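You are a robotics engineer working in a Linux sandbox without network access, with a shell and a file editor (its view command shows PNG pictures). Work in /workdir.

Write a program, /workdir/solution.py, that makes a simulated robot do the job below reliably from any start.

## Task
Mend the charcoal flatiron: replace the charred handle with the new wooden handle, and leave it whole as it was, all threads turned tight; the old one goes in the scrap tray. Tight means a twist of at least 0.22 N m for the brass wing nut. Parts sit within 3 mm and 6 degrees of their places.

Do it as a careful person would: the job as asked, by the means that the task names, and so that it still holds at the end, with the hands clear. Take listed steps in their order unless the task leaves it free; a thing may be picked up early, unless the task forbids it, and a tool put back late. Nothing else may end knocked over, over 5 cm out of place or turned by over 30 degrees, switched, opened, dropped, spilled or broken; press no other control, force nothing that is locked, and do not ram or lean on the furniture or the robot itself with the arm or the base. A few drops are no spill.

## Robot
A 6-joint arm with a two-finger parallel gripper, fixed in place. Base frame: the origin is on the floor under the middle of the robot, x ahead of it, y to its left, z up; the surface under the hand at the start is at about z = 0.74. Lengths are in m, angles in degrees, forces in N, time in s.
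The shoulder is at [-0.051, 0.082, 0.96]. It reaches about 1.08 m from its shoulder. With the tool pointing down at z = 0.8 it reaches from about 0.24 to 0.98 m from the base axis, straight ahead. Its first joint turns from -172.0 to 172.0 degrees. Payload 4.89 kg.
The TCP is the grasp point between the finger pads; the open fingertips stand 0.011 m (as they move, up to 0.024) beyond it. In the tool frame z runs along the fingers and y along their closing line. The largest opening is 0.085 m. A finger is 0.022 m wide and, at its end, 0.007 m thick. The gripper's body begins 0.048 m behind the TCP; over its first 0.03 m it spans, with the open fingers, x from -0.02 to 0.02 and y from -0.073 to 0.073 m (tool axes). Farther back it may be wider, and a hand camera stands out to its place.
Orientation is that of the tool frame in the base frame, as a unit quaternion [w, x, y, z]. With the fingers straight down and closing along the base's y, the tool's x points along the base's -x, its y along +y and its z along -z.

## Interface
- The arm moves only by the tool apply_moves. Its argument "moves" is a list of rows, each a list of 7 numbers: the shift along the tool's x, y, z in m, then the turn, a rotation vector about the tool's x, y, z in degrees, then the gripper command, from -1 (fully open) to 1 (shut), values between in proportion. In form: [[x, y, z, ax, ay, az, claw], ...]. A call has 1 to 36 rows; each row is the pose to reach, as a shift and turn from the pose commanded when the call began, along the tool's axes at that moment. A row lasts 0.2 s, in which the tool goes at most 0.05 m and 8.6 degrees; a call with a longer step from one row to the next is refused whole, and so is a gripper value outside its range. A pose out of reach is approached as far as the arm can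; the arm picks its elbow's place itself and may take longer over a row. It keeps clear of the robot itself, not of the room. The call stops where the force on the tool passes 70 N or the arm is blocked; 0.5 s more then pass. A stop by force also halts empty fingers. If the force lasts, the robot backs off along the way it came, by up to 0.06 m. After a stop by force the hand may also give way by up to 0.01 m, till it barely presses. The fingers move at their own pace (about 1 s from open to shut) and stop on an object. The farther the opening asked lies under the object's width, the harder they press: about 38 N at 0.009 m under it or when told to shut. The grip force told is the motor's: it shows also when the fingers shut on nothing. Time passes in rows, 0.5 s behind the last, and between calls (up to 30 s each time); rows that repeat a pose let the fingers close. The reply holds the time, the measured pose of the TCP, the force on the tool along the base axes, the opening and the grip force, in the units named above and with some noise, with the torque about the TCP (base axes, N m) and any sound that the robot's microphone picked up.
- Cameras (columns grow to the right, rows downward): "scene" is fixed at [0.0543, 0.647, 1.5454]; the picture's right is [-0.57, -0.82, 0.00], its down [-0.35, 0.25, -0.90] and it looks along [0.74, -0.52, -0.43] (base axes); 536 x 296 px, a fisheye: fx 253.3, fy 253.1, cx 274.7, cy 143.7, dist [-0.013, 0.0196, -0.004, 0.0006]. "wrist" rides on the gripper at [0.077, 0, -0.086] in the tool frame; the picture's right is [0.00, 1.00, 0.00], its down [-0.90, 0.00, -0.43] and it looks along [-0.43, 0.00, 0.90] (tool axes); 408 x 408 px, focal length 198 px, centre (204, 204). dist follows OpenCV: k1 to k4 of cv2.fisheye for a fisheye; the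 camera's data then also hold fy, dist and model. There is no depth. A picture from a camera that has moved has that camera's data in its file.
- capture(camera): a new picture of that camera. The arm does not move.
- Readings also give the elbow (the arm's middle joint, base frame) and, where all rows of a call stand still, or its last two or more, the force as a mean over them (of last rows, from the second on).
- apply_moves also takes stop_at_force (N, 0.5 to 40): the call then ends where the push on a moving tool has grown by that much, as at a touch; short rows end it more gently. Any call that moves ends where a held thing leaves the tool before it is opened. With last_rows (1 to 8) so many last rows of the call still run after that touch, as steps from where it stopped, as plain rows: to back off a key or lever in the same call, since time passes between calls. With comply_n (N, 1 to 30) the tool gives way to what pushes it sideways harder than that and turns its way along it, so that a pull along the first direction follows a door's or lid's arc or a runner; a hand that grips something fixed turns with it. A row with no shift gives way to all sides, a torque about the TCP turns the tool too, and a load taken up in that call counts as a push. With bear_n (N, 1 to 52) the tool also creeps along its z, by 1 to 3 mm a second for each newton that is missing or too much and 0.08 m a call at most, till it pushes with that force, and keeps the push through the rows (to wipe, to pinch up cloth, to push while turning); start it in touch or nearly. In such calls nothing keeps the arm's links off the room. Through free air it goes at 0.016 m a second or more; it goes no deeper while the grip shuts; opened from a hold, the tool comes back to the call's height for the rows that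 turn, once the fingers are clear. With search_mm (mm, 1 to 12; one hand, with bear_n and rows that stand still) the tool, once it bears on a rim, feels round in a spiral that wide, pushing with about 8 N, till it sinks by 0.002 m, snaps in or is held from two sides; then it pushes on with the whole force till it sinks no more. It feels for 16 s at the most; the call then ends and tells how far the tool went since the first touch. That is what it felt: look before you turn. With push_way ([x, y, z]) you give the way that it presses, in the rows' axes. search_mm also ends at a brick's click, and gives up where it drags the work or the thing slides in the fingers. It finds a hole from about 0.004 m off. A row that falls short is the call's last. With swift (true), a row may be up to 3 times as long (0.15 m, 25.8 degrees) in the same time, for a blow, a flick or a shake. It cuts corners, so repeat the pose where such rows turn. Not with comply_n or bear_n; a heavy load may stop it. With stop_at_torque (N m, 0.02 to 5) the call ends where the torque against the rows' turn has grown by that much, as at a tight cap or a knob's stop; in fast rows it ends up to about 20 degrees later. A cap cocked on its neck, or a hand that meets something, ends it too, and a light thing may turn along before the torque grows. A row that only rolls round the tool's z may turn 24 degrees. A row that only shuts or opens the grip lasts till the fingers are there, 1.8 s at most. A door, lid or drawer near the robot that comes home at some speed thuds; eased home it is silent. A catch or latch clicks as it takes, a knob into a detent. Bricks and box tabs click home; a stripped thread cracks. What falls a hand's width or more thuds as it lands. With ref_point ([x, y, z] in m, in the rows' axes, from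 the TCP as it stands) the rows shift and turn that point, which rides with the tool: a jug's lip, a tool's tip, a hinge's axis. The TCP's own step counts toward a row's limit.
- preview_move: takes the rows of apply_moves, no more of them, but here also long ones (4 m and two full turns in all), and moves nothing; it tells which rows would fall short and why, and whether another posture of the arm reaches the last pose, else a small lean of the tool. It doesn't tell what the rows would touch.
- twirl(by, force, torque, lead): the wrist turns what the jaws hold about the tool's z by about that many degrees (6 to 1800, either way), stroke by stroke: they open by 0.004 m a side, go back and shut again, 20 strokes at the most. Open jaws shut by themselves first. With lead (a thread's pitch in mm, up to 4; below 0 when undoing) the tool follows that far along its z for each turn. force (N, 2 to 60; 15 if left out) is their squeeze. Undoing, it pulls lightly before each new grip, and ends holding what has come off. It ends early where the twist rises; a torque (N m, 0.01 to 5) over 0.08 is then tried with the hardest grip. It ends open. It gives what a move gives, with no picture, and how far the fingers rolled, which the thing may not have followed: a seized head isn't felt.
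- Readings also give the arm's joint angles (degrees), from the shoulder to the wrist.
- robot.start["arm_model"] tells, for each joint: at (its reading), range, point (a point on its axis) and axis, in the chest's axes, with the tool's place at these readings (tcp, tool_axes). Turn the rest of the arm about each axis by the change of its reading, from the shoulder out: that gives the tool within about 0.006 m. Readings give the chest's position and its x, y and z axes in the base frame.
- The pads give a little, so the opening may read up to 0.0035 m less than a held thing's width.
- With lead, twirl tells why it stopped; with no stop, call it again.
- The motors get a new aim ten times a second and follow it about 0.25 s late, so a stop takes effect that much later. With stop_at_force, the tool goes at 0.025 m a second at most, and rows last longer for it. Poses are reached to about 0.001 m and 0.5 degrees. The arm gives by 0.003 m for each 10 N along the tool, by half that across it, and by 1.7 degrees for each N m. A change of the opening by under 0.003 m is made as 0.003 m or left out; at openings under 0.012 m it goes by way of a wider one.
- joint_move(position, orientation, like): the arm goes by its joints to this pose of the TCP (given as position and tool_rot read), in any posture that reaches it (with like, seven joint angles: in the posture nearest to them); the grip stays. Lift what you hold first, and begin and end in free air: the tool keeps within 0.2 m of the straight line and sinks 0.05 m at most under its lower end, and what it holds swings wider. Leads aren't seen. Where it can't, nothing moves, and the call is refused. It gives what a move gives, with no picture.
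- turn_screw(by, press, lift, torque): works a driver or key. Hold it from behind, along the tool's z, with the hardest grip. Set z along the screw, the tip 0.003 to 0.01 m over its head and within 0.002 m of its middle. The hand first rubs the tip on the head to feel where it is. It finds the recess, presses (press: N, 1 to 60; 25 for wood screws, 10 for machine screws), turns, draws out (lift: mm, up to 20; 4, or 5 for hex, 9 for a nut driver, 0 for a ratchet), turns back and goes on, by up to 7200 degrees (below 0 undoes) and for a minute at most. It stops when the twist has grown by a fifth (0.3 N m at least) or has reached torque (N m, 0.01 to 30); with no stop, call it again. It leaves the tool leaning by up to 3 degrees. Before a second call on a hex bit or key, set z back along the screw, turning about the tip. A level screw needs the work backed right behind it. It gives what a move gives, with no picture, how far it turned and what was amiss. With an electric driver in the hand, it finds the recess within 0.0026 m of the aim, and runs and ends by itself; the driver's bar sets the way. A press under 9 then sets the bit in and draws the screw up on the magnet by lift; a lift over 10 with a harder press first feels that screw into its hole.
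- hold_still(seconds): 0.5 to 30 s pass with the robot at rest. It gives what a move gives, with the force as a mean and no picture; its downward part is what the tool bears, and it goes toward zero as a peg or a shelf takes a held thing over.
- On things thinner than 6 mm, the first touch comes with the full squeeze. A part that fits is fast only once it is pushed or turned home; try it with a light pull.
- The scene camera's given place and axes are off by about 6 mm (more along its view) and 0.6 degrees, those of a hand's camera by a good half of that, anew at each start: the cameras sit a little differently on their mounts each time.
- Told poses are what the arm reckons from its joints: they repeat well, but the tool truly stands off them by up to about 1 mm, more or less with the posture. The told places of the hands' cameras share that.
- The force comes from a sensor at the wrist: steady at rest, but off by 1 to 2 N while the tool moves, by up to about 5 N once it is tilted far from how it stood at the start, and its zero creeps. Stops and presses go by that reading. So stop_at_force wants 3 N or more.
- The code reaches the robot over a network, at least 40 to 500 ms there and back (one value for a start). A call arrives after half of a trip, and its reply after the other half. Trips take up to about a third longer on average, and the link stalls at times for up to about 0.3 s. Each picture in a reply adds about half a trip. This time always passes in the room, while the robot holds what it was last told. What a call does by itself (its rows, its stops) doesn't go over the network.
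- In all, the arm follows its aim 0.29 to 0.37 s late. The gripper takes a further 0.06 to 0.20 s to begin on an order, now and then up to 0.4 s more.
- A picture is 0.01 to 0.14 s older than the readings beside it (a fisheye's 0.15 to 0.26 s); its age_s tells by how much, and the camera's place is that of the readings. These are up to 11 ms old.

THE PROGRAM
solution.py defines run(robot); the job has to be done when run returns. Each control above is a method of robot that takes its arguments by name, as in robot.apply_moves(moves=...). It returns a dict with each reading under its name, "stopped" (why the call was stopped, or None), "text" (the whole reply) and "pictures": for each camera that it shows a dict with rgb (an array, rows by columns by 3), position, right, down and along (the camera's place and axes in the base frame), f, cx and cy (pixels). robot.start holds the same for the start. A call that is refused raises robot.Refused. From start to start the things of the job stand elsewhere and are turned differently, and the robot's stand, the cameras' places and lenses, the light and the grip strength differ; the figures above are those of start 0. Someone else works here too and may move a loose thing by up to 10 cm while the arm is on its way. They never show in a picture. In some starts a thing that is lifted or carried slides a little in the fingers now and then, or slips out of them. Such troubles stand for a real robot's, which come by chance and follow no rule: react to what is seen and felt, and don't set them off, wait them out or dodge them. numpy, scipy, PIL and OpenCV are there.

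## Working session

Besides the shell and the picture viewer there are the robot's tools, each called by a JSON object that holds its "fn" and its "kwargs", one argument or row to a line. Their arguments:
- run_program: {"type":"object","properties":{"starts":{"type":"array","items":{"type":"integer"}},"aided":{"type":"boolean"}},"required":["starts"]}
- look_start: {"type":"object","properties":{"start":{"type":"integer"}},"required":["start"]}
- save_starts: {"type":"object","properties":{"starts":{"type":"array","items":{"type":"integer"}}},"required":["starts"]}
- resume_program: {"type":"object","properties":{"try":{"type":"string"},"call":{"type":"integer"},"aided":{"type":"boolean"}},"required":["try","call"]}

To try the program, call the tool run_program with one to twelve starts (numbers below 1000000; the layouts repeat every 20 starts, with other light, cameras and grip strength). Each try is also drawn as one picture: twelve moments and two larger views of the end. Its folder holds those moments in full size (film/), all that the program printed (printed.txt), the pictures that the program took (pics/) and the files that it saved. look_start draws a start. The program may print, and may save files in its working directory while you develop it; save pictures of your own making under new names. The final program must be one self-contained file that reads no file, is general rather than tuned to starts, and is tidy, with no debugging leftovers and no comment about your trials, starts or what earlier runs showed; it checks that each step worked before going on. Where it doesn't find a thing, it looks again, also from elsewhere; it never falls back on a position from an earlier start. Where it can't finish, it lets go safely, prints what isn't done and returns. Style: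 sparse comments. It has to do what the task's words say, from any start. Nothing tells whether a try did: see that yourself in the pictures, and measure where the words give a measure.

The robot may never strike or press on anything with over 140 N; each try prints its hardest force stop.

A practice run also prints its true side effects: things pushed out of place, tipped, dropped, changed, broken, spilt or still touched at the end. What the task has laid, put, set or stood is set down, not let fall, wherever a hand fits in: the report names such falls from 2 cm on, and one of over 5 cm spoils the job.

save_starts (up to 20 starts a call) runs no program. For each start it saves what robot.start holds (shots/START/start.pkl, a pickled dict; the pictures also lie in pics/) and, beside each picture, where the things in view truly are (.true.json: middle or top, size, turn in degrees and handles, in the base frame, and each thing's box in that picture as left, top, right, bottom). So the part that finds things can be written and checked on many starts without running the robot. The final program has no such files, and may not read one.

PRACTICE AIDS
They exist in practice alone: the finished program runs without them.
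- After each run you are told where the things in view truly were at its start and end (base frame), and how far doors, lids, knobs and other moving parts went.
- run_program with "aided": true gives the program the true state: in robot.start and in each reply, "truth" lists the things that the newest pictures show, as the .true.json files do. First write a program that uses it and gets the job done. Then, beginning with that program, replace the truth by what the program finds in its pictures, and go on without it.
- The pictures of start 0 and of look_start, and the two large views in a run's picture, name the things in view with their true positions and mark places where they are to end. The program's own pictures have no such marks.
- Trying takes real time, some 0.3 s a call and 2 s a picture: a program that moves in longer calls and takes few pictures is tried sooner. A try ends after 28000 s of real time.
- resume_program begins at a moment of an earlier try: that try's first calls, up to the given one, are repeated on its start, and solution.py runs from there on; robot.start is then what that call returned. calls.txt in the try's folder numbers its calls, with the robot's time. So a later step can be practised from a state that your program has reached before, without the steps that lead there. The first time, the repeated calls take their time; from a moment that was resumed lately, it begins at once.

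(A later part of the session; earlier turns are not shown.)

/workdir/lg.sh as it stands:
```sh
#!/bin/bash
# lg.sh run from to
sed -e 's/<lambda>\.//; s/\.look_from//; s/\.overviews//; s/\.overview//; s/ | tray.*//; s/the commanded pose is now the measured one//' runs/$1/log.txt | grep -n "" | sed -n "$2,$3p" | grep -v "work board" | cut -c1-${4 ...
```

View /workdir/my/m.png

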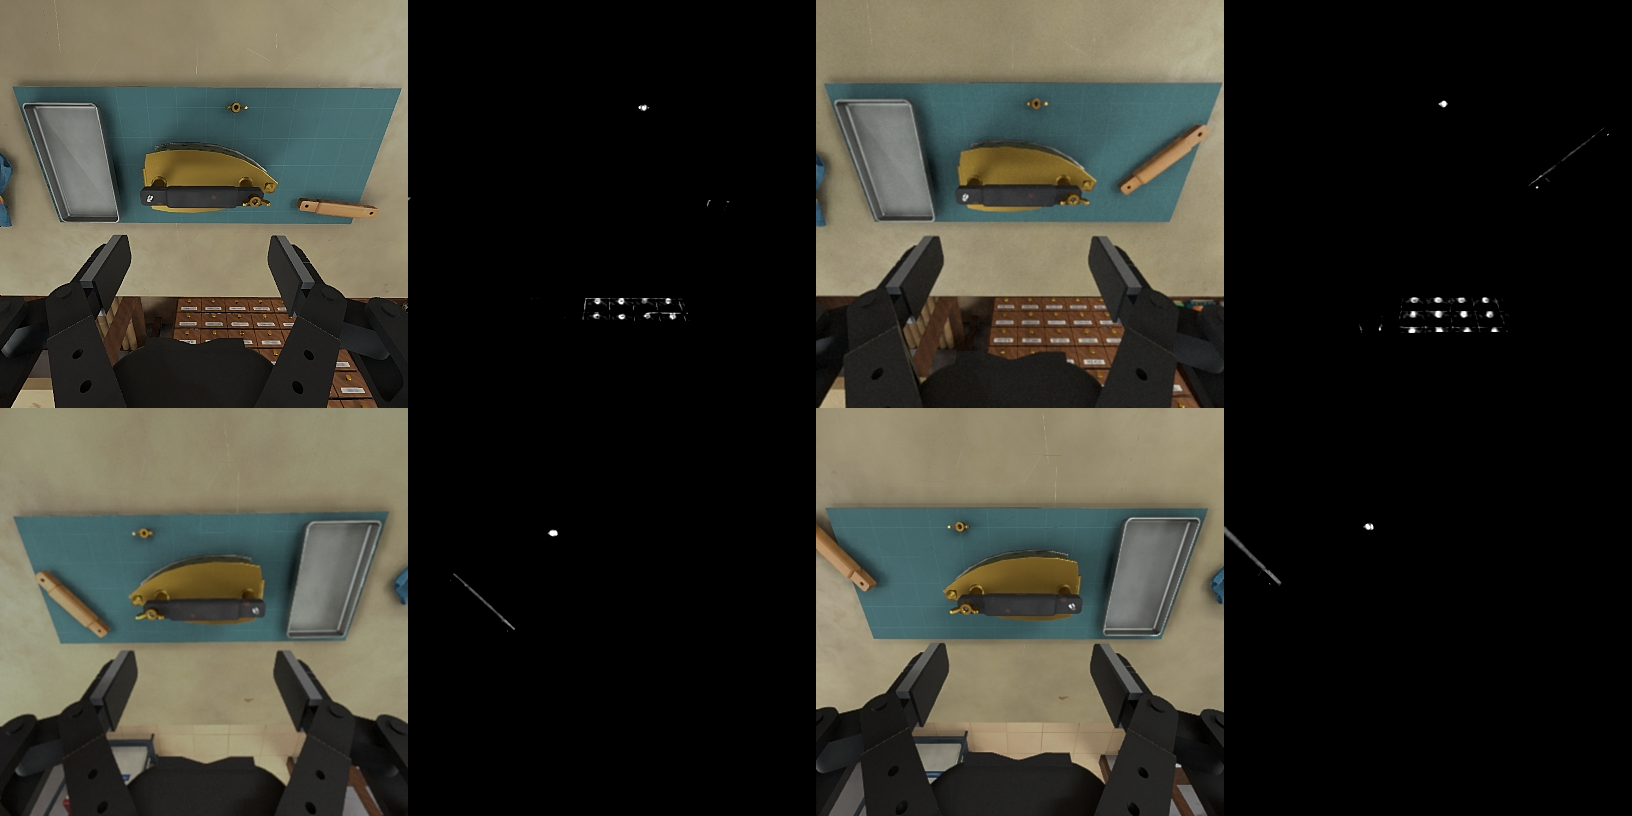

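```bash
cd /workdir && ./lg.sh 014_start5 80 92 200; echo; n=$(grep -n "fit_new_handle" runs/014_start3/log.txt | head -1 | cut -d: -f1); ./lg.sh 014_start3 $n $((n+85))
```

```text
80:#77 t166 remove_nut.rise.move p[393.4 755.1 951.3] y131.3 l0.2 j-74 F[ 1.1 -0.9 -0.5] M-0.01 o35.6 g30
81:#79 SHOT 10 remove_nut.look_at_held.look
82:      fit wing nut p[393.7 754.9 923.2] y40.5 t0.1 s0.91  TRUE d[-0.3 -0.2 -1. ] y40.0 t0
83:      held [ 0.5 -0.1 28. ] [ 1.282e+02 -1.263e+02 -1.000e-01]
84:#80 t169 remove_nut.put_aside.set_down.travel.move p[295.4 646.1 951.9] y90.6 l0.2 j-32 F[ 1.5 -0.6  0.7] M0.0 o35.6 g30
85:#81 t171 remove_nut.put_aside.set_down.travel.move p[295.4 645.9 819.7] y90.8 l0.1 j-32 F[ 1.4 -1.4  0.5] M0.0 o32.0 g2
86:#82 t171 remove_nut.put_aside.set_down.move p[295.1 646.  815.8] y90.8 l0.1 j-32 F[ 1.1 -1.5 -0.4] M0.02 o26.5 g0 stopped in row 1: the held thing left the tool; 
87:!!!! MISHAP remove_nut stopped in row 1: the held thing left the tool; 
88:#83 t173 withdraw.jaws p[295.1 646.  815.4] y90.8 l0.1 j-32 F[ 0.4 -1.   0.2] M0.02 o47.2 g0
89:#84 t174 withdraw.rise.move p[295.4 646.  951.7] y90.8 l0.2 j-32 F[ 1.3 -1.5 -0.4] M0.0 o47.2 g0
90:#85 t176 remove_nut.survey.travel.move p[ 325.6  725.3 1038.7] y89.8 l0.2 j-30 F[ 1.5 -0.3  0.5] M-0.02 o85.1 g0
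91:#87 SHOT 11 remove_nut.survey.look

187:#172 t357 fit_new_handle.find_handle.survey.travel.rise.move p[604.6 631.3 951.3] y90.0 l0.0 j-50 F[-0.1  0.   0. ] M0.02 o46.9 g0
188:#173 t360 fit_new_handle.find_handle.survey.travel.move p[ 376.7  623.9 1039. ] y90.0 l0.1 j-38 F[0.4 0.  0.5] M0.01 o85.1 g0
189:#175 SHOT 21 fit_new_handle.find_handle.survey.look
191:      fit new handle p[119.5 756.3 752.7] y57.8 t3.8 s0.90  TRUE d[ 2.2 -0.5  1. ] y-125.0 t0
192:      iron flatiron p[376.4 655.  871.5] y-179.8 t0.0 s0.92  TRUE d[ 0.6 -0.1  2.7] y0.0 t0
193:      fit new handle p[119.5 756.3 752.7] y57.8 t3.8 s0.90  TRUE d[ 2.2 -0.5  1. ] y-125.0 t0
194:      fit new handle p[0. 0. 0.] y0.0 t0.0 s0.00
195:      fit new handle p[0. 0. 0.] y0.0 t0.0 s0.00
196:#176 t367 fit_new_handle.find_handle.examine.travel.move p[-71.7 861.  951.4] y147.8 l0.2 j-58 F[-0.2  0.4  0.5] M0.02 o85.1 g0
197:#178 SHOT 22 fit_new_handle.find_handle.examine.look
198:#179 t371 fit_new_handle.find_handle.examine.travel.move p[101.4 766.5 951.4] y147.8 l0.2 j-71 F[0.3 0.  0.3] M0.0 o85.1 g0
199:#181 SHOT 23 fit_new_handle.find_handle.examine.look
200:      fit new handle p[120.6 759.7 769.6] y57.4 t169.8 s0.90  TRUE d[ 1.   1.7 -2.5] y-125.0 t0
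201:#182 t375 fit_new_handle.turn_over.take.travel.roll p[101.4 766.7 951.4] y-122.8 l0.2 j-160 F[0.1 0.6 0.7] M0.01 o85.1 g0
202:#183 t376 fit_new_handle.turn_over.take.travel.move p[ 98.8 726.8 951.5] y-122.6 l35.9 j-161 F[ 0.2 -0.7  1.1] M0.06 o47.2 g0
203:#184 t378 fit_new_handle.turn_over.take.travel.move p[ 99.3 727.9 817.5] y-122.6 l35.9 j-161 F[-0.5 -2.1  1.3] M0.07 o47.2 g0
204:#186 SHOT 24 fit_new_handle.turn_over.take.look
205:      fit new handle p[122.2 761.6 771. ] y55.3 t169.8 s0.74  TRUE d[ 2.7  3.6 -1.2] y-125.0 t0
206:#187 t380 fit_new_handle.turn_over.take.move p[104.6 737.4 807.2] y-124.5 l35.7 j-159 F[ 0.8 -1.9  0.7] M0.14 o47.2 g0
207:#188 t383 fit_new_handle.turn_over.take.move p[116.5 753.6 778.6] y-124.6 l35.7 j-160 F[-0.1 -2.3  0.8] M0.12 o47.2 g0
208:#189 t385 fit_new_handle.turn_over.take.jaws p[116.3 754.1 778.9] y-124.6 l35.7 j-160 F[ 0.3 -2.   1.6] M0.07 o28.1 g39
209:#190 t387 fit_new_handle.turn_over.move p[116.3 754.3 808.6] y-124.6 l35.6 j-160 F[ 0.  -1.6 -0.1] M0.07 o28.1 g39
210:#192 SHOT 25 fit_new_handle.turn_over.look_at_held.look
211:      fit new handle p[119.9 759.5 799.5] y55.0 t175.7 s0.85  TRUE d[ 1.6  1.8 -2.8] y-125.0 t0
212:      held [-0.4  0.1 11.1] [ -0.6 -40.    0.1]
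213:#193 t390 fit_new_handle.turn_over.set_down.travel.rise.move p[ 116.5  753.8 1011.4] y-124.6 l35.6 j-160 F[ 0.  -1.2 -0.4] M0.05 o28.1 g39
214:#194 t392 fit_new_handle.turn_over.set_down.travel.roll p[ 116.3  753.8 1011.1] y61.8 l35.5 j15 F[ 0.5 -1.2  0.2] M0.1 o28.1 g38
215:#195 t394 fit_new_handle.turn_over.set_down.travel.roll p[ 116.5  754.  1011.4] y-22.2 l35.8 j95 F[ 0.  -1.5  0. ] M0.08 o28.1 g39
216:#196 t396 fit_new_handle.turn_over.set_down.travel.move p[  73.3  733.8 1011.7] y-0.3 l49.9 j95 F[-1.1  0.3  0.9] M0.0 o28.1 g39
217:#197 t398 fit_new_handle.turn_over.set_down.travel.move p[ 74.1 733.7 879.6] y-0.4 l49.8 j95 F[-0.8  0.2  1.1] M-0.01 o28.1 g38
218:#198 t399 fit_new_handle.turn_over.set_down.move p[ 74.5 733.7 851. ] y-0.4 l49.8 j95 F[-1.2  0.7  1.2] M-0.04 o28.1 g39
219:#199 t402 fit_new_handle.turn_over.set_down.touch.move p[ 74.1 733.7 838.3] y-0.3 l49.8 j95 F[-0.9  0.4  2.6] M0.01 o28.1 g39 stopped in row 12: force
220:#200 t404 fit_new_handle.turn_over.set_down.touch.bear.move p[ 74.  733.7 838.2] y-0.3 l49.9 j95 F[-1.2 -0.   4.6] M0.01 o28.1 g39
221:#201 t404 fit_new_handle.turn_over.set_down.move p[ 74.  733.7 838.2] y-0.3 l49.9 j95 F[-1.   0.   4.7] M0.01 o28.1 g38
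222:#202 t406 fit_new_handle.turn_over.set_down.jaws p[ 74.  733.7 837.1] y-0.3 l49.9 j95 F[-1.1  0.6  2.2] M-0.04 o46.9 g0
223:#203 t408 fit_new_handle.turn_over.set_down.move p[ 20.  734.7 882.5] y-0.3 l49.9 j102 F[-1.6  0.3  1.6] M-0.02 o46.9 g0
224:#204 t409 fit_new_handle.turn_over.travel.rise.move p[  20.1  734.5 1011.3] y-0.3 l49.8 j101 F[-1.1  0.3  1.7] M-0.01 o46.9 g0
225:#205 t412 fit_new_handle.turn_over.travel.roll p[  20.1  734.6 1011.2] y172.1 l49.9 j-73 F[-1.1  0.5  1.3] M-0.04 o46.9 g0
226:#206 t413 fit_new_handle.turn_over.travel.roll p[  20.2  734.5 1011.3] y-117.9 l49.9 j-130 F[-1.4  0.5  1.4] M-0.02 o46.9 g0
227:#207 t417 fit_new_handle.turn_over.travel.move p[ 166.2  734.1 1012. ] y179.9 l44.9 j-130 F[0.3 0.4 1.3] M-0.03 o46.9 g0
228:#208 t418 fit_new_handle.turn_over.travel.move p[166.2 734.3 899.5] y-180.0 l45.0 j-130 F[0.  0.4 1.1] M-0.01 o46.9 g0
229:#209 t419 fit_new_handle.turn_over.take.travel.rise.move p[166.  734.4 951.9] y179.9 l44.8 j-130 F[0.8 0.2 0.7] M-0.03 o46.9 g0
230:#210 t420 fit_new_handle.turn_over.take.travel.move p[144.2 734.  951.6] y179.9 l44.9 j-128 F[ 0.3 -0.3  0.9] M-0.07 o46.9 g0
231:#211 t421 fit_new_handle.turn_over.take.travel.move p[144.5 734.2 878.5] y-180.0 l45.0 j-128 F[0.1 0.7 0.9] M0.02 o46.9 g0
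232:#213 SHOT 26 fit_new_handle.turn_over.take.look
233:      fit new handle p[ 82.1 731.9 830.3] y0.0 t90.0 s0.08  TRUE d[102.4  -5.1  77.3] y178.0 t176
234:!!!! MISHAP fit_new_handle the new handle has moved
235:#214 t424 withdraw.jaws p[144.4 734.  878.7] y179.9 l44.9 j-128 F[0.1 0.7 1. ] M0.03 o46.9 g0
236:#215 t425 withdraw.rise.move p[144.3 733.9 951.5] y179.9 l44.8 j-128 F[0.5 0.3 1.2] M-0.04 o46.9 g0
237:#216 t426 fit_new_handle.find_handle.survey.travel.roll p[144.6 734.1 951.6] y90.0 l44.9 j-38 F[0.6 0.2 0.8] M-0.04 o46.9 g0
238:#217 t429 fit_new_handle.find_handle.survey.travel.move p[ 376.8  625.2 1039.7] y90.5 l0.2 j-38 F[-0.1  0.5  0.5] M0.0 o84.8 g0
239:#219 SHOT 27 fit_new_handle.find_handle.survey.look
241:      fit new handle p[2.000e-01 7.385e+02 7.542e+02] y-5.5 t6.3 s0.37  TRUE d[ 9.2  2.  11.5] y178.0 t176
242:      iron flatiron p[376.2 654.8 871.5] y-179.8 t0.0 s0.92  TRUE d[ 0.4 -0.2  2.7] y0.0 t0
243:      fit new handle p[2.000e-01 7.385e+02 7.542e+02] y-5.5 t6.3 s0.37  TRUE d[ 9.2  2.  11.5] y178.0 t176
244:      fit new handle p[0. 0. 0.] y0.0 t0.0 s0.00
245:      fit new handle p[0. 0. 0.] y0.0 t0.0 s0.00
246:#220 t434 fit_new_handle.find_handle.travel.move p[ 175.9  624.4 1039.1] y90.5 l0.1 j-23 F[0.2 0.4 0.7] M0.01 o84.8 g0
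247:#222 SHOT 28 fit_new_handle.find_handle.look
248:      fit new handle p[ -9.  739.  748.5] y-4.3 t4.2 s0.30  TRUE d[0.3 1.7 5.8] y178.0 t176
249:      fit new handle p[0. 0. 0.] y0.0 t0.0 s0.00
250:      fit new handle p[0. 0. 0.] y0.0 t0.0 s0.00
251:#223 t438 fit_new_handle.find_handle.travel.move p[ 226.6  764.4 1039. ] y90.0 l0.2 j-22 F[0.2 0.3 1. ] M0.02 o84.8 g0
252:#225 SHOT 29 fit_new_handle.find_handle.look
253:      fit new handle p[-10.5 736.7 744.9] y-2.3 t3.4 s0.72  TRUE d[-1.1 -0.2  2.2] y178.0 t176
254:      fit new handle p[0. 0. 0.] y0.0 t0.0 s0.00
255:      fit new handle p[0. 0. 0.] y0.0 t0.0 s0.00
256:#226 t442 fit_new_handle.find_handle.examine.travel.move p[  5.5 860.5 951.1] y87.8 l0.3 j-3 F[ 0.1 -0.1  1.2] M0.04 o84.8 g0
257:#228 SHOT 30 fit_new_handle.find_handle.examine.look
258:#229 t444 fit_new_handle.find_handle.examine.travel.move p[ -9.8 754.7 951. ] y87.7 l0.1 j-3 F[0.4 1.1 0.6] M0.02 o84.8 g0
259:#231 SHOT 31 fit_new_handle.find_handle.examine.look
260:      fit new handle p[-11.1 736.8 762.1] y-2.3 t175.8 s0.71  TRUE d[-0.4 -0.1 -1.2] y178.0 t176
261:#232 t447 fit_new_handle.turn_over.take.travel.roll p[ -9.9 755.1 951.1] y18.5 l0.2 j67 F[0.2 0.6 0.9] M0.0 o84.8 g0
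262:#233 t449 fit_new_handle.turn_over.take.travel.move p[ 31.9 735.1 951. ] y-2.4 l41.0 j67 F[0.6 0.3 1. ] M-0.01 o46.9 g0
263:#234 t450 fit_new_handle.turn_over.take.travel.move p[ 31.3 735.4 806.7] y-2.2 l41.0 j66 F[-0.1  0.3  1.2] M0.01 o46.9 g0
264:#236 SHOT 32 fit_new_handle.turn_over.take.look
265:      fit new handle p[-11.7 736.8 762.1] y-2.3 t175.8 s0.95  TRUE d[-0.9 -0.1 -1.1] y178.0 t176
266:#237 t453 fit_new_handle.turn_over.take.move p[ 20.9 735.6 795.1] y-2.4 l40.9 j67 F[0.3 0.1 1.4] M-0.01 o46.9 g0
267:#238 t455 fit_new_handle.turn_over.take.move p[ -1.2 736.7 769. ] y-2.3 l40.9 j70 F[ 0.7 -0.2  1.1] M-0.05 o46.9 g0
268:#239 t457 fit_new_handle.turn_over.take.jaws p[ -1.3 736.6 769. ] y-2.5 l41.0 j70 F[ 0.8 -0.5  1.2] M-0.1 o28.1 g38
269:#240 t459 fit_new_handle.turn_over.move p[ -1.4 736.3 799. ] y-2.3 l40.9 j70 F[0.2 0.4 0.4] M0.0 o28.1 g39
270:#242 SHOT 33 fit_new_handle.turn_over.look_at_held.look
271:      fit new handle p[-12.9 736.7 790.5] y-2.2 t176.1 s0.62  TRUE d[-2.2 -0.3 -2.7] y178.0 t176
272:      fit new handle p[-13.5 736.8 791.1] y-2.2 t175.3 s0.67  TRUE d[-2.6 -0.3 -2.1] y178.0 t176
```

View /workdir/runs/014_start3/film.png

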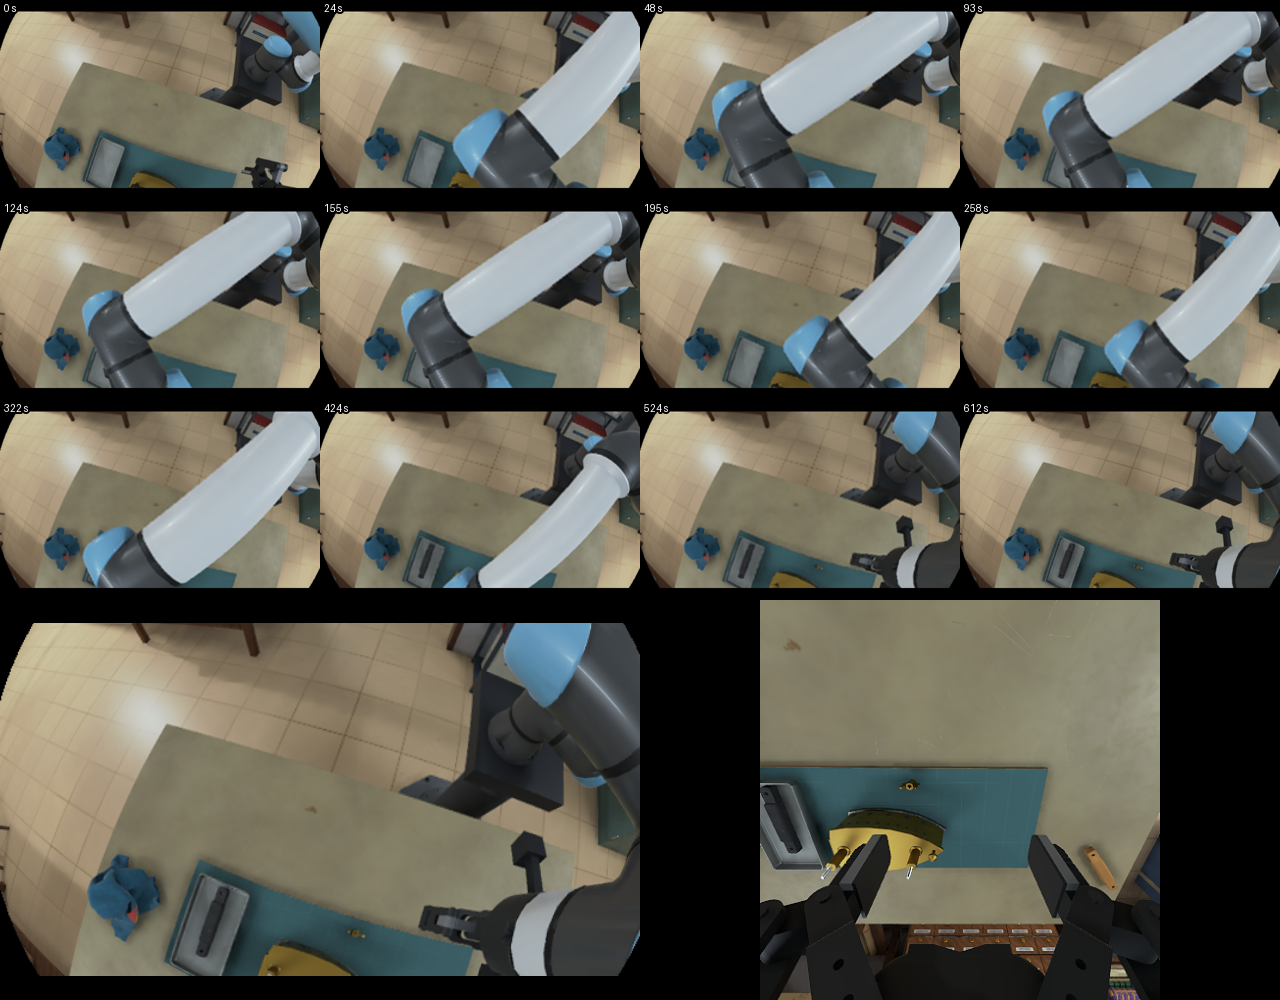

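```bash
cd /workdir && ./lg.sh 014_start3 273 290 150; for s in 15 16; do echo == $s; n=$(grep -n "fit_new_handle" runs/014_start$s/log.txt | head -1 | cut -d: -f1); ./lg.sh 014_start$s $n $((n+62)) 150 | grep -v -E "p\[0. 0. 0|SHOT|travel.roll|rise|iron flat"; done
```

```text
273:      held [ 3.4  0.  13.7] [-6.840e+01 -1.000e-01  1.663e+02]
274:#243 t463 fit_new_handle.turn_over.set_down.travel.rise.move p[  -1.6  736.2 1011.6] y-2.4 l40.9 j70 F[0.5 0.  0.1] M-0.06 o28.1 g39
275:#244 t465 fit_new_handle.turn_over.set_down.travel.roll p[  -1.2  736.6 1011.5] y170.9 l40.9 j-105 F[0.3 0.2 1. ] M-0.02 o0.0 g28 heard: thud, thu
276:!!!! MISHAP fit_new_handle stopped in row 8: the held thing left the tool; 
277:#245 t467 withdraw.jaws p[  -1.2  736.6 1011.5] y170.9 l40.8 j-105 F[0.2 0.1 1.2] M-0.04 o47.2 g0
278:#246 t468 fit_new_handle.find_handle.survey.travel.roll p[  -1.1  736.5 1011.5] y101.2 l40.9 j-38 F[0.  0.3 1.4] M-0.01 o47.2 g0
279:#247 t471 fit_new_handle.find_handle.survey.travel.move p[ 377.   625.5 1039.3] y90.3 l0.2 j-38 F[-0.2  0.   0.2] M0.01 o85.1 g0
280:#249 SHOT 34 fit_new_handle.find_handle.survey.look
282:      iron flatiron p[376.1 654.4 871.5] y-179.8 t0.0 s0.92
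283:      fit new handle p[0. 0. 0.] y0.0 t0.0 s0.00
284:      fit new handle p[0. 0. 0.] y0.0 t0.0 s0.00
285:#250 t477 fit_new_handle.find_handle.travel.move p[ 176.5  623.9 1039.5] y90.4 l0.2 j-23 F[-0.3  0.3  1.1] M0.02 o85.1 g0
286:#252 SHOT 35 fit_new_handle.find_handle.look
287:      fit new handle p[0. 0. 0.] y0.0 t0.0 s0.00
288:      fit new handle p[0. 0. 0.] y0.0 t0.0 s0.00
289:#253 t480 fit_new_handle.find_handle.travel.move p[ 225.6  763.3 1038.8] y90.4 l0.2 j-22 F[0.2 0.3 1. ] M0.0 o85.1 g0
290:#255 SHOT 36 fit_new_handle.find_handle.look
== 15
192:#172 t401 fit_new_handle.find_handle.survey.travel.move p[ 615.2  275.3 1039.6] y0.5 l0.2 j13 F[-0.9  1.3 -0.5] M0.01 o85.1 g0
195:      fit new handle p[603.3  43.4 753.5] y111.7 t5.9 s0.89  TRUE d[ 1.8 -3.5  1.7] y112.0 t0
196:      fit new handle p[575.8 111.1 755.7] y111.8 t5.4 s0.17  TRUE d[-25.6  66.    3.9] y112.0 t0
197:      fit new handle p[630.6 -22.6 745.6] y116.8 t3.5 s0.29  TRUE d[ 29.3 -68.   -6.1] y112.0 t0
199:      fit new handle p[603.3  43.4 753.5] y111.7 t5.9 s0.89  TRUE d[ 1.8 -3.5  1.7] y112.0 t0
200:      fit new handle p[575.8 111.1 755.7] y111.8 t5.4 s0.17  TRUE d[-25.6  66.    3.9] y112.0 t0
201:      fit new handle p[630.6 -22.6 745.6] y116.8 t3.5 s0.29  TRUE d[ 29.3 -68.   -6.1] y112.0 t0
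204:#175 t408 fit_new_handle.find_handle.examine.travel.move p[817.  126.6 951.4] y21.7 l0.4 j-22 F[-0.2  0.9 -0.3] M0.02 o85.1 g0
206:#178 t412 fit_new_handle.find_handle.examine.travel.move p[621.1  49.6 950.8] y21.7 l0.3 j-30 F[0.2 0.9 0.4] M0.01 o85.1 g0
208:      fit new handle p[601.1  45.  754.4] y112.9 t4.2 s0.95  TRUE d[ 0.4 -1.7  2.6] y112.0 t0
210:#182 t417 fit_new_handle.take_handle.take.travel.move p[603.3  40.6 951. ] y112.9 l4.2 j-125 F[-0.2  1.1  0.3] M0.03 o47.1 g0
211:#183 t419 fit_new_handle.take_handle.take.travel.move p[603.5  40.2 830.2] y112.9 l4.3 j-125 F[-0.5  0.4  1.3] M0.02 o47.1 g0
213:      fit new handle p[611.7  43.  754.3] y112.6 t4.2 s0.38  TRUE d[-8.9 19.3  2.6] y112.0 t0
214:!!!! MISHAP fit_new_handle the new handle has moved
215:#186 t422 withdraw.jaws p[603.4  40.2 830.2] y112.9 l4.2 j-125 F[-0.4  0.4  1.4] M0.02 o47.1 g0
218:#189 t429 fit_new_handle.find_handle.survey.travel.move p[ 615.4  276.4 1038.7] y0.2 l0.2 j14 F[0.1 0.3 0.3] M0.01 o85.1 g0
221:      fit new handle p[622.3  25.6 756. ] y112.5 t4.8 s0.88  TRUE d[0.5 2.1 4.3] y112.0 t0
222:      fit new handle p[591.4 102.6 755.5] y114.0 t10.3 s0.19  TRUE d[-30.8  81.    3.7] y112.0 t0
223:      fit new handle p[651.6 -43.2 745.7] y117.9 t3.6 s0.31  TRUE d[ 30.4 -65.6  -6. ] y112.0 t0
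225:      fit new handle p[622.3  25.6 756. ] y112.5 t4.8 s0.88  TRUE d[0.5 2.1 4.3] y112.0 t0
226:      fit new handle p[591.4 102.6 755.5] y114.0 t10.3 s0.19  TRUE d[-30.8  81.    3.7] y112.0 t0
227:      fit new handle p[651.6 -43.2 745.7] y117.9 t3.6 s0.31  TRUE d[ 30.4 -65.6  -6. ] y112.0 t0
230:#192 t436 fit_new_handle.find_handle.examine.travel.move p[833.6 111.7 950.4] y22.5 l0.4 j-24 F[-0.3  1.6  0.1] M0.04 o85.1 g0
232:#195 t440 fit_new_handle.find_handle.examine.travel.move p[640.7  32.4 951.2] y22.5 l0.1 j-33 F[-0.2  1.6  0.5] M0.02 o85.1 g0
234:      fit new handle p[621.5  24.1 769. ] y111.8 t177.1 s0.95  TRUE d[ 0.4  0.5 -3.3] y112.0 t0
236:#199 t446 fit_new_handle.turn_over.take.travel.move p[638.  -16.9 951. ] y-68.2 l42.4 j33 F[-1.4  2.6  0.5] M0.03 o47.1 g0
237:#200 t448 fit_new_handle.turn_over.take.travel.move p[637.8 -16.9 812.3] y-68.3 l42.6 j33 F[-1.1  2.1  1.2] M0.05 o47.1 g0
239:      fit new handle p[620.1  24.3 769.7] y112.4 t177.1 s0.82  TRUE d[-1.   0.8 -2.6] y112.0 t0
240:#203 t451 fit_new_handle.turn_over.take.move p[632.5  -7.3 801.8] y-67.7 l42.5 j34 F[-1.6  1.6  1. ] M-0.01 o47.1 g0
241:#204 t454 fit_new_handle.turn_over.take.move p[623.9  14.6 775.7] y-67.8 l42.4 j35 F[-0.7  1.6  1.3] M0.06 o47.1 g0
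242:#205 t456 fit_new_handle.turn_over.take.jaws p[624.   14.1 776.6] y-67.8 l42.4 j35 F[-0.8  1.4  2.3] M0.05 o27.9 g31
243:#206 t458 fit_new_handle.turn_over.move p[624.2  14.2 805.4] y-67.8 l42.4 j35 F[0.5 1.9 0.6] M0.15 o27.9 g31
245:      fit new handle p[621.6  21.5 802.3] y112.7 t176.9 s0.91  TRUE d[ 0.8 -2.   1. ] y112.0 t0
246:      held [3.6 0.4 7.5] [  0.4 -45.5  -0.4]
249:#211 t467 fit_new_handle.turn_over.set_down.travel.move p[ 616.    31.  1011.2] y29.8 l44.4 j-48 F[-3.   1.6  0.3] M-0.34 o27.9 g31
250:#212 t468 fit_new_handle.turn_over.set_down.travel.move p[616.2  31.4 880.6] y29.8 l44.5 j-48 F[-3.2  1.8  0.2] M-0.34 o27.9 g31
251:#213 t470 fit_new_handle.turn_over.set_down.move p[616.1  31.3 852.2] y29.8 l44.4 j-48 F[-2.4  2.1  0.2] M-0.37 o27.9 g32
252:#214 t473 fit_new_handle.turn_over.set_down.touch.move p[616.2  31.7 842.9] y29.8 l44.5 j-48 F[-1.6  1.   1. ] M-0.21 o27.9 g30 stopped in row 9: 
== 16
195:#173 t406 fit_new_handle.find_handle.survey.travel.move p[ 613.8  377.  1040. ] y-0.1 l0.3 j23 F[0.1 0.4 0.1] M0.0 o85.3 g0
198:      fit new handle p[685.2  64.5 749.4] y114.7 t0.6 s0.79  TRUE d[-1.9 -1.5 -2.3] y115.0 t0
199:      fit new handle p[721.8  -6.4 750.4] y118.8 t3.5 s0.27  TRUE d[ 35.  -71.8  -1.3] y115.0 t0
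200:      fit new handle p[649.7 133.2 755.8] y119.3 t1.4 s0.27  TRUE d[-37.2  67.4   4.1] y115.0 t0
202:      fit new handle p[685.2  64.5 749.4] y114.7 t0.6 s0.79  TRUE d[-1.9 -1.5 -2.3] y115.0 t0
203:      fit new handle p[721.8  -6.4 750.4] y118.8 t3.5 s0.27  TRUE d[ 35.  -71.8  -1.3] y115.0 t0
204:      fit new handle p[649.7 133.2 755.8] y119.3 t1.4 s0.27  TRUE d[-37.2  67.4   4.1] y115.0 t0
207:#176 t413 fit_new_handle.find_handle.examine.travel.move p[902.5 163.5 952.5] y25.0 l0.3 j-23 F[ 0.1  1.  -0.1] M0.01 o85.3 g0
209:#179 t418 fit_new_handle.find_handle.examine.travel.move p[706.5  73.  952.8] y24.8 l0.3 j-30 F[-0.3  1.1 -0.4] M0.02 o85.3 g0
211:      fit new handle p[687.7  63.6 768.8] y116.6 t171.9 s0.83  TRUE d[ 0.9 -1.  -3.4] y115.0 t0
213:#183 t423 fit_new_handle.turn_over.take.travel.move p[670.3 100.9 952.8] y116.5 l38.4 j-110 F[ 0.5  0.8 -0.4] M-0.04 o47.3 g0
214:#184 t425 fit_new_handle.turn_over.take.travel.move p[670.5 100.6 816. ] y116.5 l38.4 j-110 F[-0.1  1.1 -1.1] M-0.01 o47.3 g0
216:      fit new handle p[688.7  61.8 770.4] y115.3 t171.9 s0.80  TRUE d[ 1.9 -2.8 -1.8] y115.0 t0
217:#187 t428 fit_new_handle.turn_over.take.move p[676.   90.9 805.6] y115.5 l38.4 j-110 F[ 0.5  1.1 -1. ] M-0.06 o47.3 g0
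218:#188 t431 fit_new_handle.turn_over.take.move p[685.7  70.8 778.2] y115.5 l38.4 j-113 F[ 0.2  1.3 -0.3] M-0.03 o47.3 g0
219:#189 t433 fit_new_handle.turn_over.take.jaws p[685.6  70.9 778.4] y115.5 l38.4 j-113 F[ 0.1  1.2 -0.1] M-0.03 o27.9 g37
220:#190 t435 fit_new_handle.turn_over.move p[685.6  70.9 808.1] y115.5 l38.4 j-113 F[ 0.3  1.  -2.1] M-0.04 o27.9 g38
222:      fit new handle p[689.1  63.5 799.4] y115.4 t175.7 s0.84  TRUE d[ 0.8 -1.8 -2.9] y116.0 t0
223:      held [ 1.   0.1 11.9] [  65.5    0.5 -167.5]
227:#196 t446 fit_new_handle.turn_over.set_down.travel.move p[ 667.8  101.3 1012.8] y-149.6 l47.3 j162 F[ 0.  -0.4 -2.4] M-0.08 o27.9 g38
228:#197 t448 fit_new_handle.turn_over.set_down.travel.move p[668.8 101.4 881.6] y-149.7 l47.2 j162 F[ 0.  -0.5 -2.3] M-0.09 o27.9 g38
229:#198 t450 fit_new_handle.turn_over.set_down.move p[668.  101.3 853.6] y-149.7 l47.2 j162 F[ 0.1 -0.2 -2.5] M-0.06 o27.9 g38
230:#199 t454 fit_new_handle.turn_over.set_down.touch.move p[668.3 101.2 839.8] y-149.8 l47.3 j162 F[-0.3 -0.5 -1.5] M-0.1 o27.9 g38 stopped in row 13
231:#200 t455 fit_new_handle.turn_over.set_down.touch.bear.move p[668.4 101.3 839.7] y-149.8 l47.4 j162 F[-0.4 -0.2  1. ] M-0.08 o27.9 g38
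232:#201 t457 fit_new_handle.turn_over.set_down.move p[668.4 101.3 839.7] y-149.8 l47.4 j162 F[-0.3 -0.3  1.1] M-0.09 o27.9 g38
233:#202 t459 fit_new_handle.turn_over.set_down.jaws p[668.7 101.6 838.7] y-149.8 l47.4 j162 F[-0.1 -0.1 -1.1] M-0.06 o46.9 g0
234:#203 t461 fit_new_handle.turn_over.set_down.move p[712.3 128.  886.1] y-149.8 l47.3 j163 F[-0.9 -0.2 -2.2] M-0.02 o46.9 g0
237:#206 t468 fit_new_handle.turn_over.travel.move p[ 589.    55.7 1011.8] y30.4 l45.0 j-45 F[-1.  -0.6  1.7] M0.09 o46.9 g0
238:#207 t470 fit_new_handle.turn_over.travel.move p[589.3  55.4 900.2] y30.3 l45.1 j-46 F[-1.3 -0.1  1.9] M0.03 o46.9 g0
240:#209 t472 fit_new_handle.turn_over.take.travel.move p[608.3  66.7 951.9] y30.2 l45.0 j-43 F[-1.5  0.2  1.9] M0.0 o46.9 g0
241:#210 t474 fit_new_handle.turn_over.take.travel.move p[607.1  66.5 879. ] y30.2 l45.0 j-43 F[-1.  -0.1  1.8] M0.04 o46.9 g0
243:      fit new handle p[661.1 101.1 834.2] y30.0 t90.0 s0.09  TRUE d[-87.8 -47.1  72.2] y30.0 t180
244:!!!! MISHAP fit_new_handle the new handle has moved
245:#213 t477 withdraw.jaws p[607.2  66.6 878.9] y30.2 l45.0 j-43 F[-1.2 -0.1  1.8] M0.05 o46.9 g0
248:#216 t483 fit_new_handle.find_handle.survey.travel.move p[ 614.7  376.8 1039.9] y-0.1 l0.1 j23 F[ 0.3 -0.1  0.1] M0.01 o84.7 g0
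251:      fit new handle p[736.2 145.1 756.2] y30.0 t2.7 s0.66  TRUE d[-4.   2.5  4.5] y30.0 t180
252:      fit new handle p[799.2 175.5 750.6] y29.4 t0.9 s0.55  TRUE d[59.  32.5 -1.1] y30.0 t180
253:      fit new handle p[664.8  96.8 751.1] y32.0 t3.3 s0.30  TRUE d[-74.8 -46.6  -0.6] y30.0 t180
255:      fit new handle p[736.2 145.1 756.2] y30.0 t2.7 s0.66  TRUE d[-4.   2.5  4.5] y30.0 t180
```

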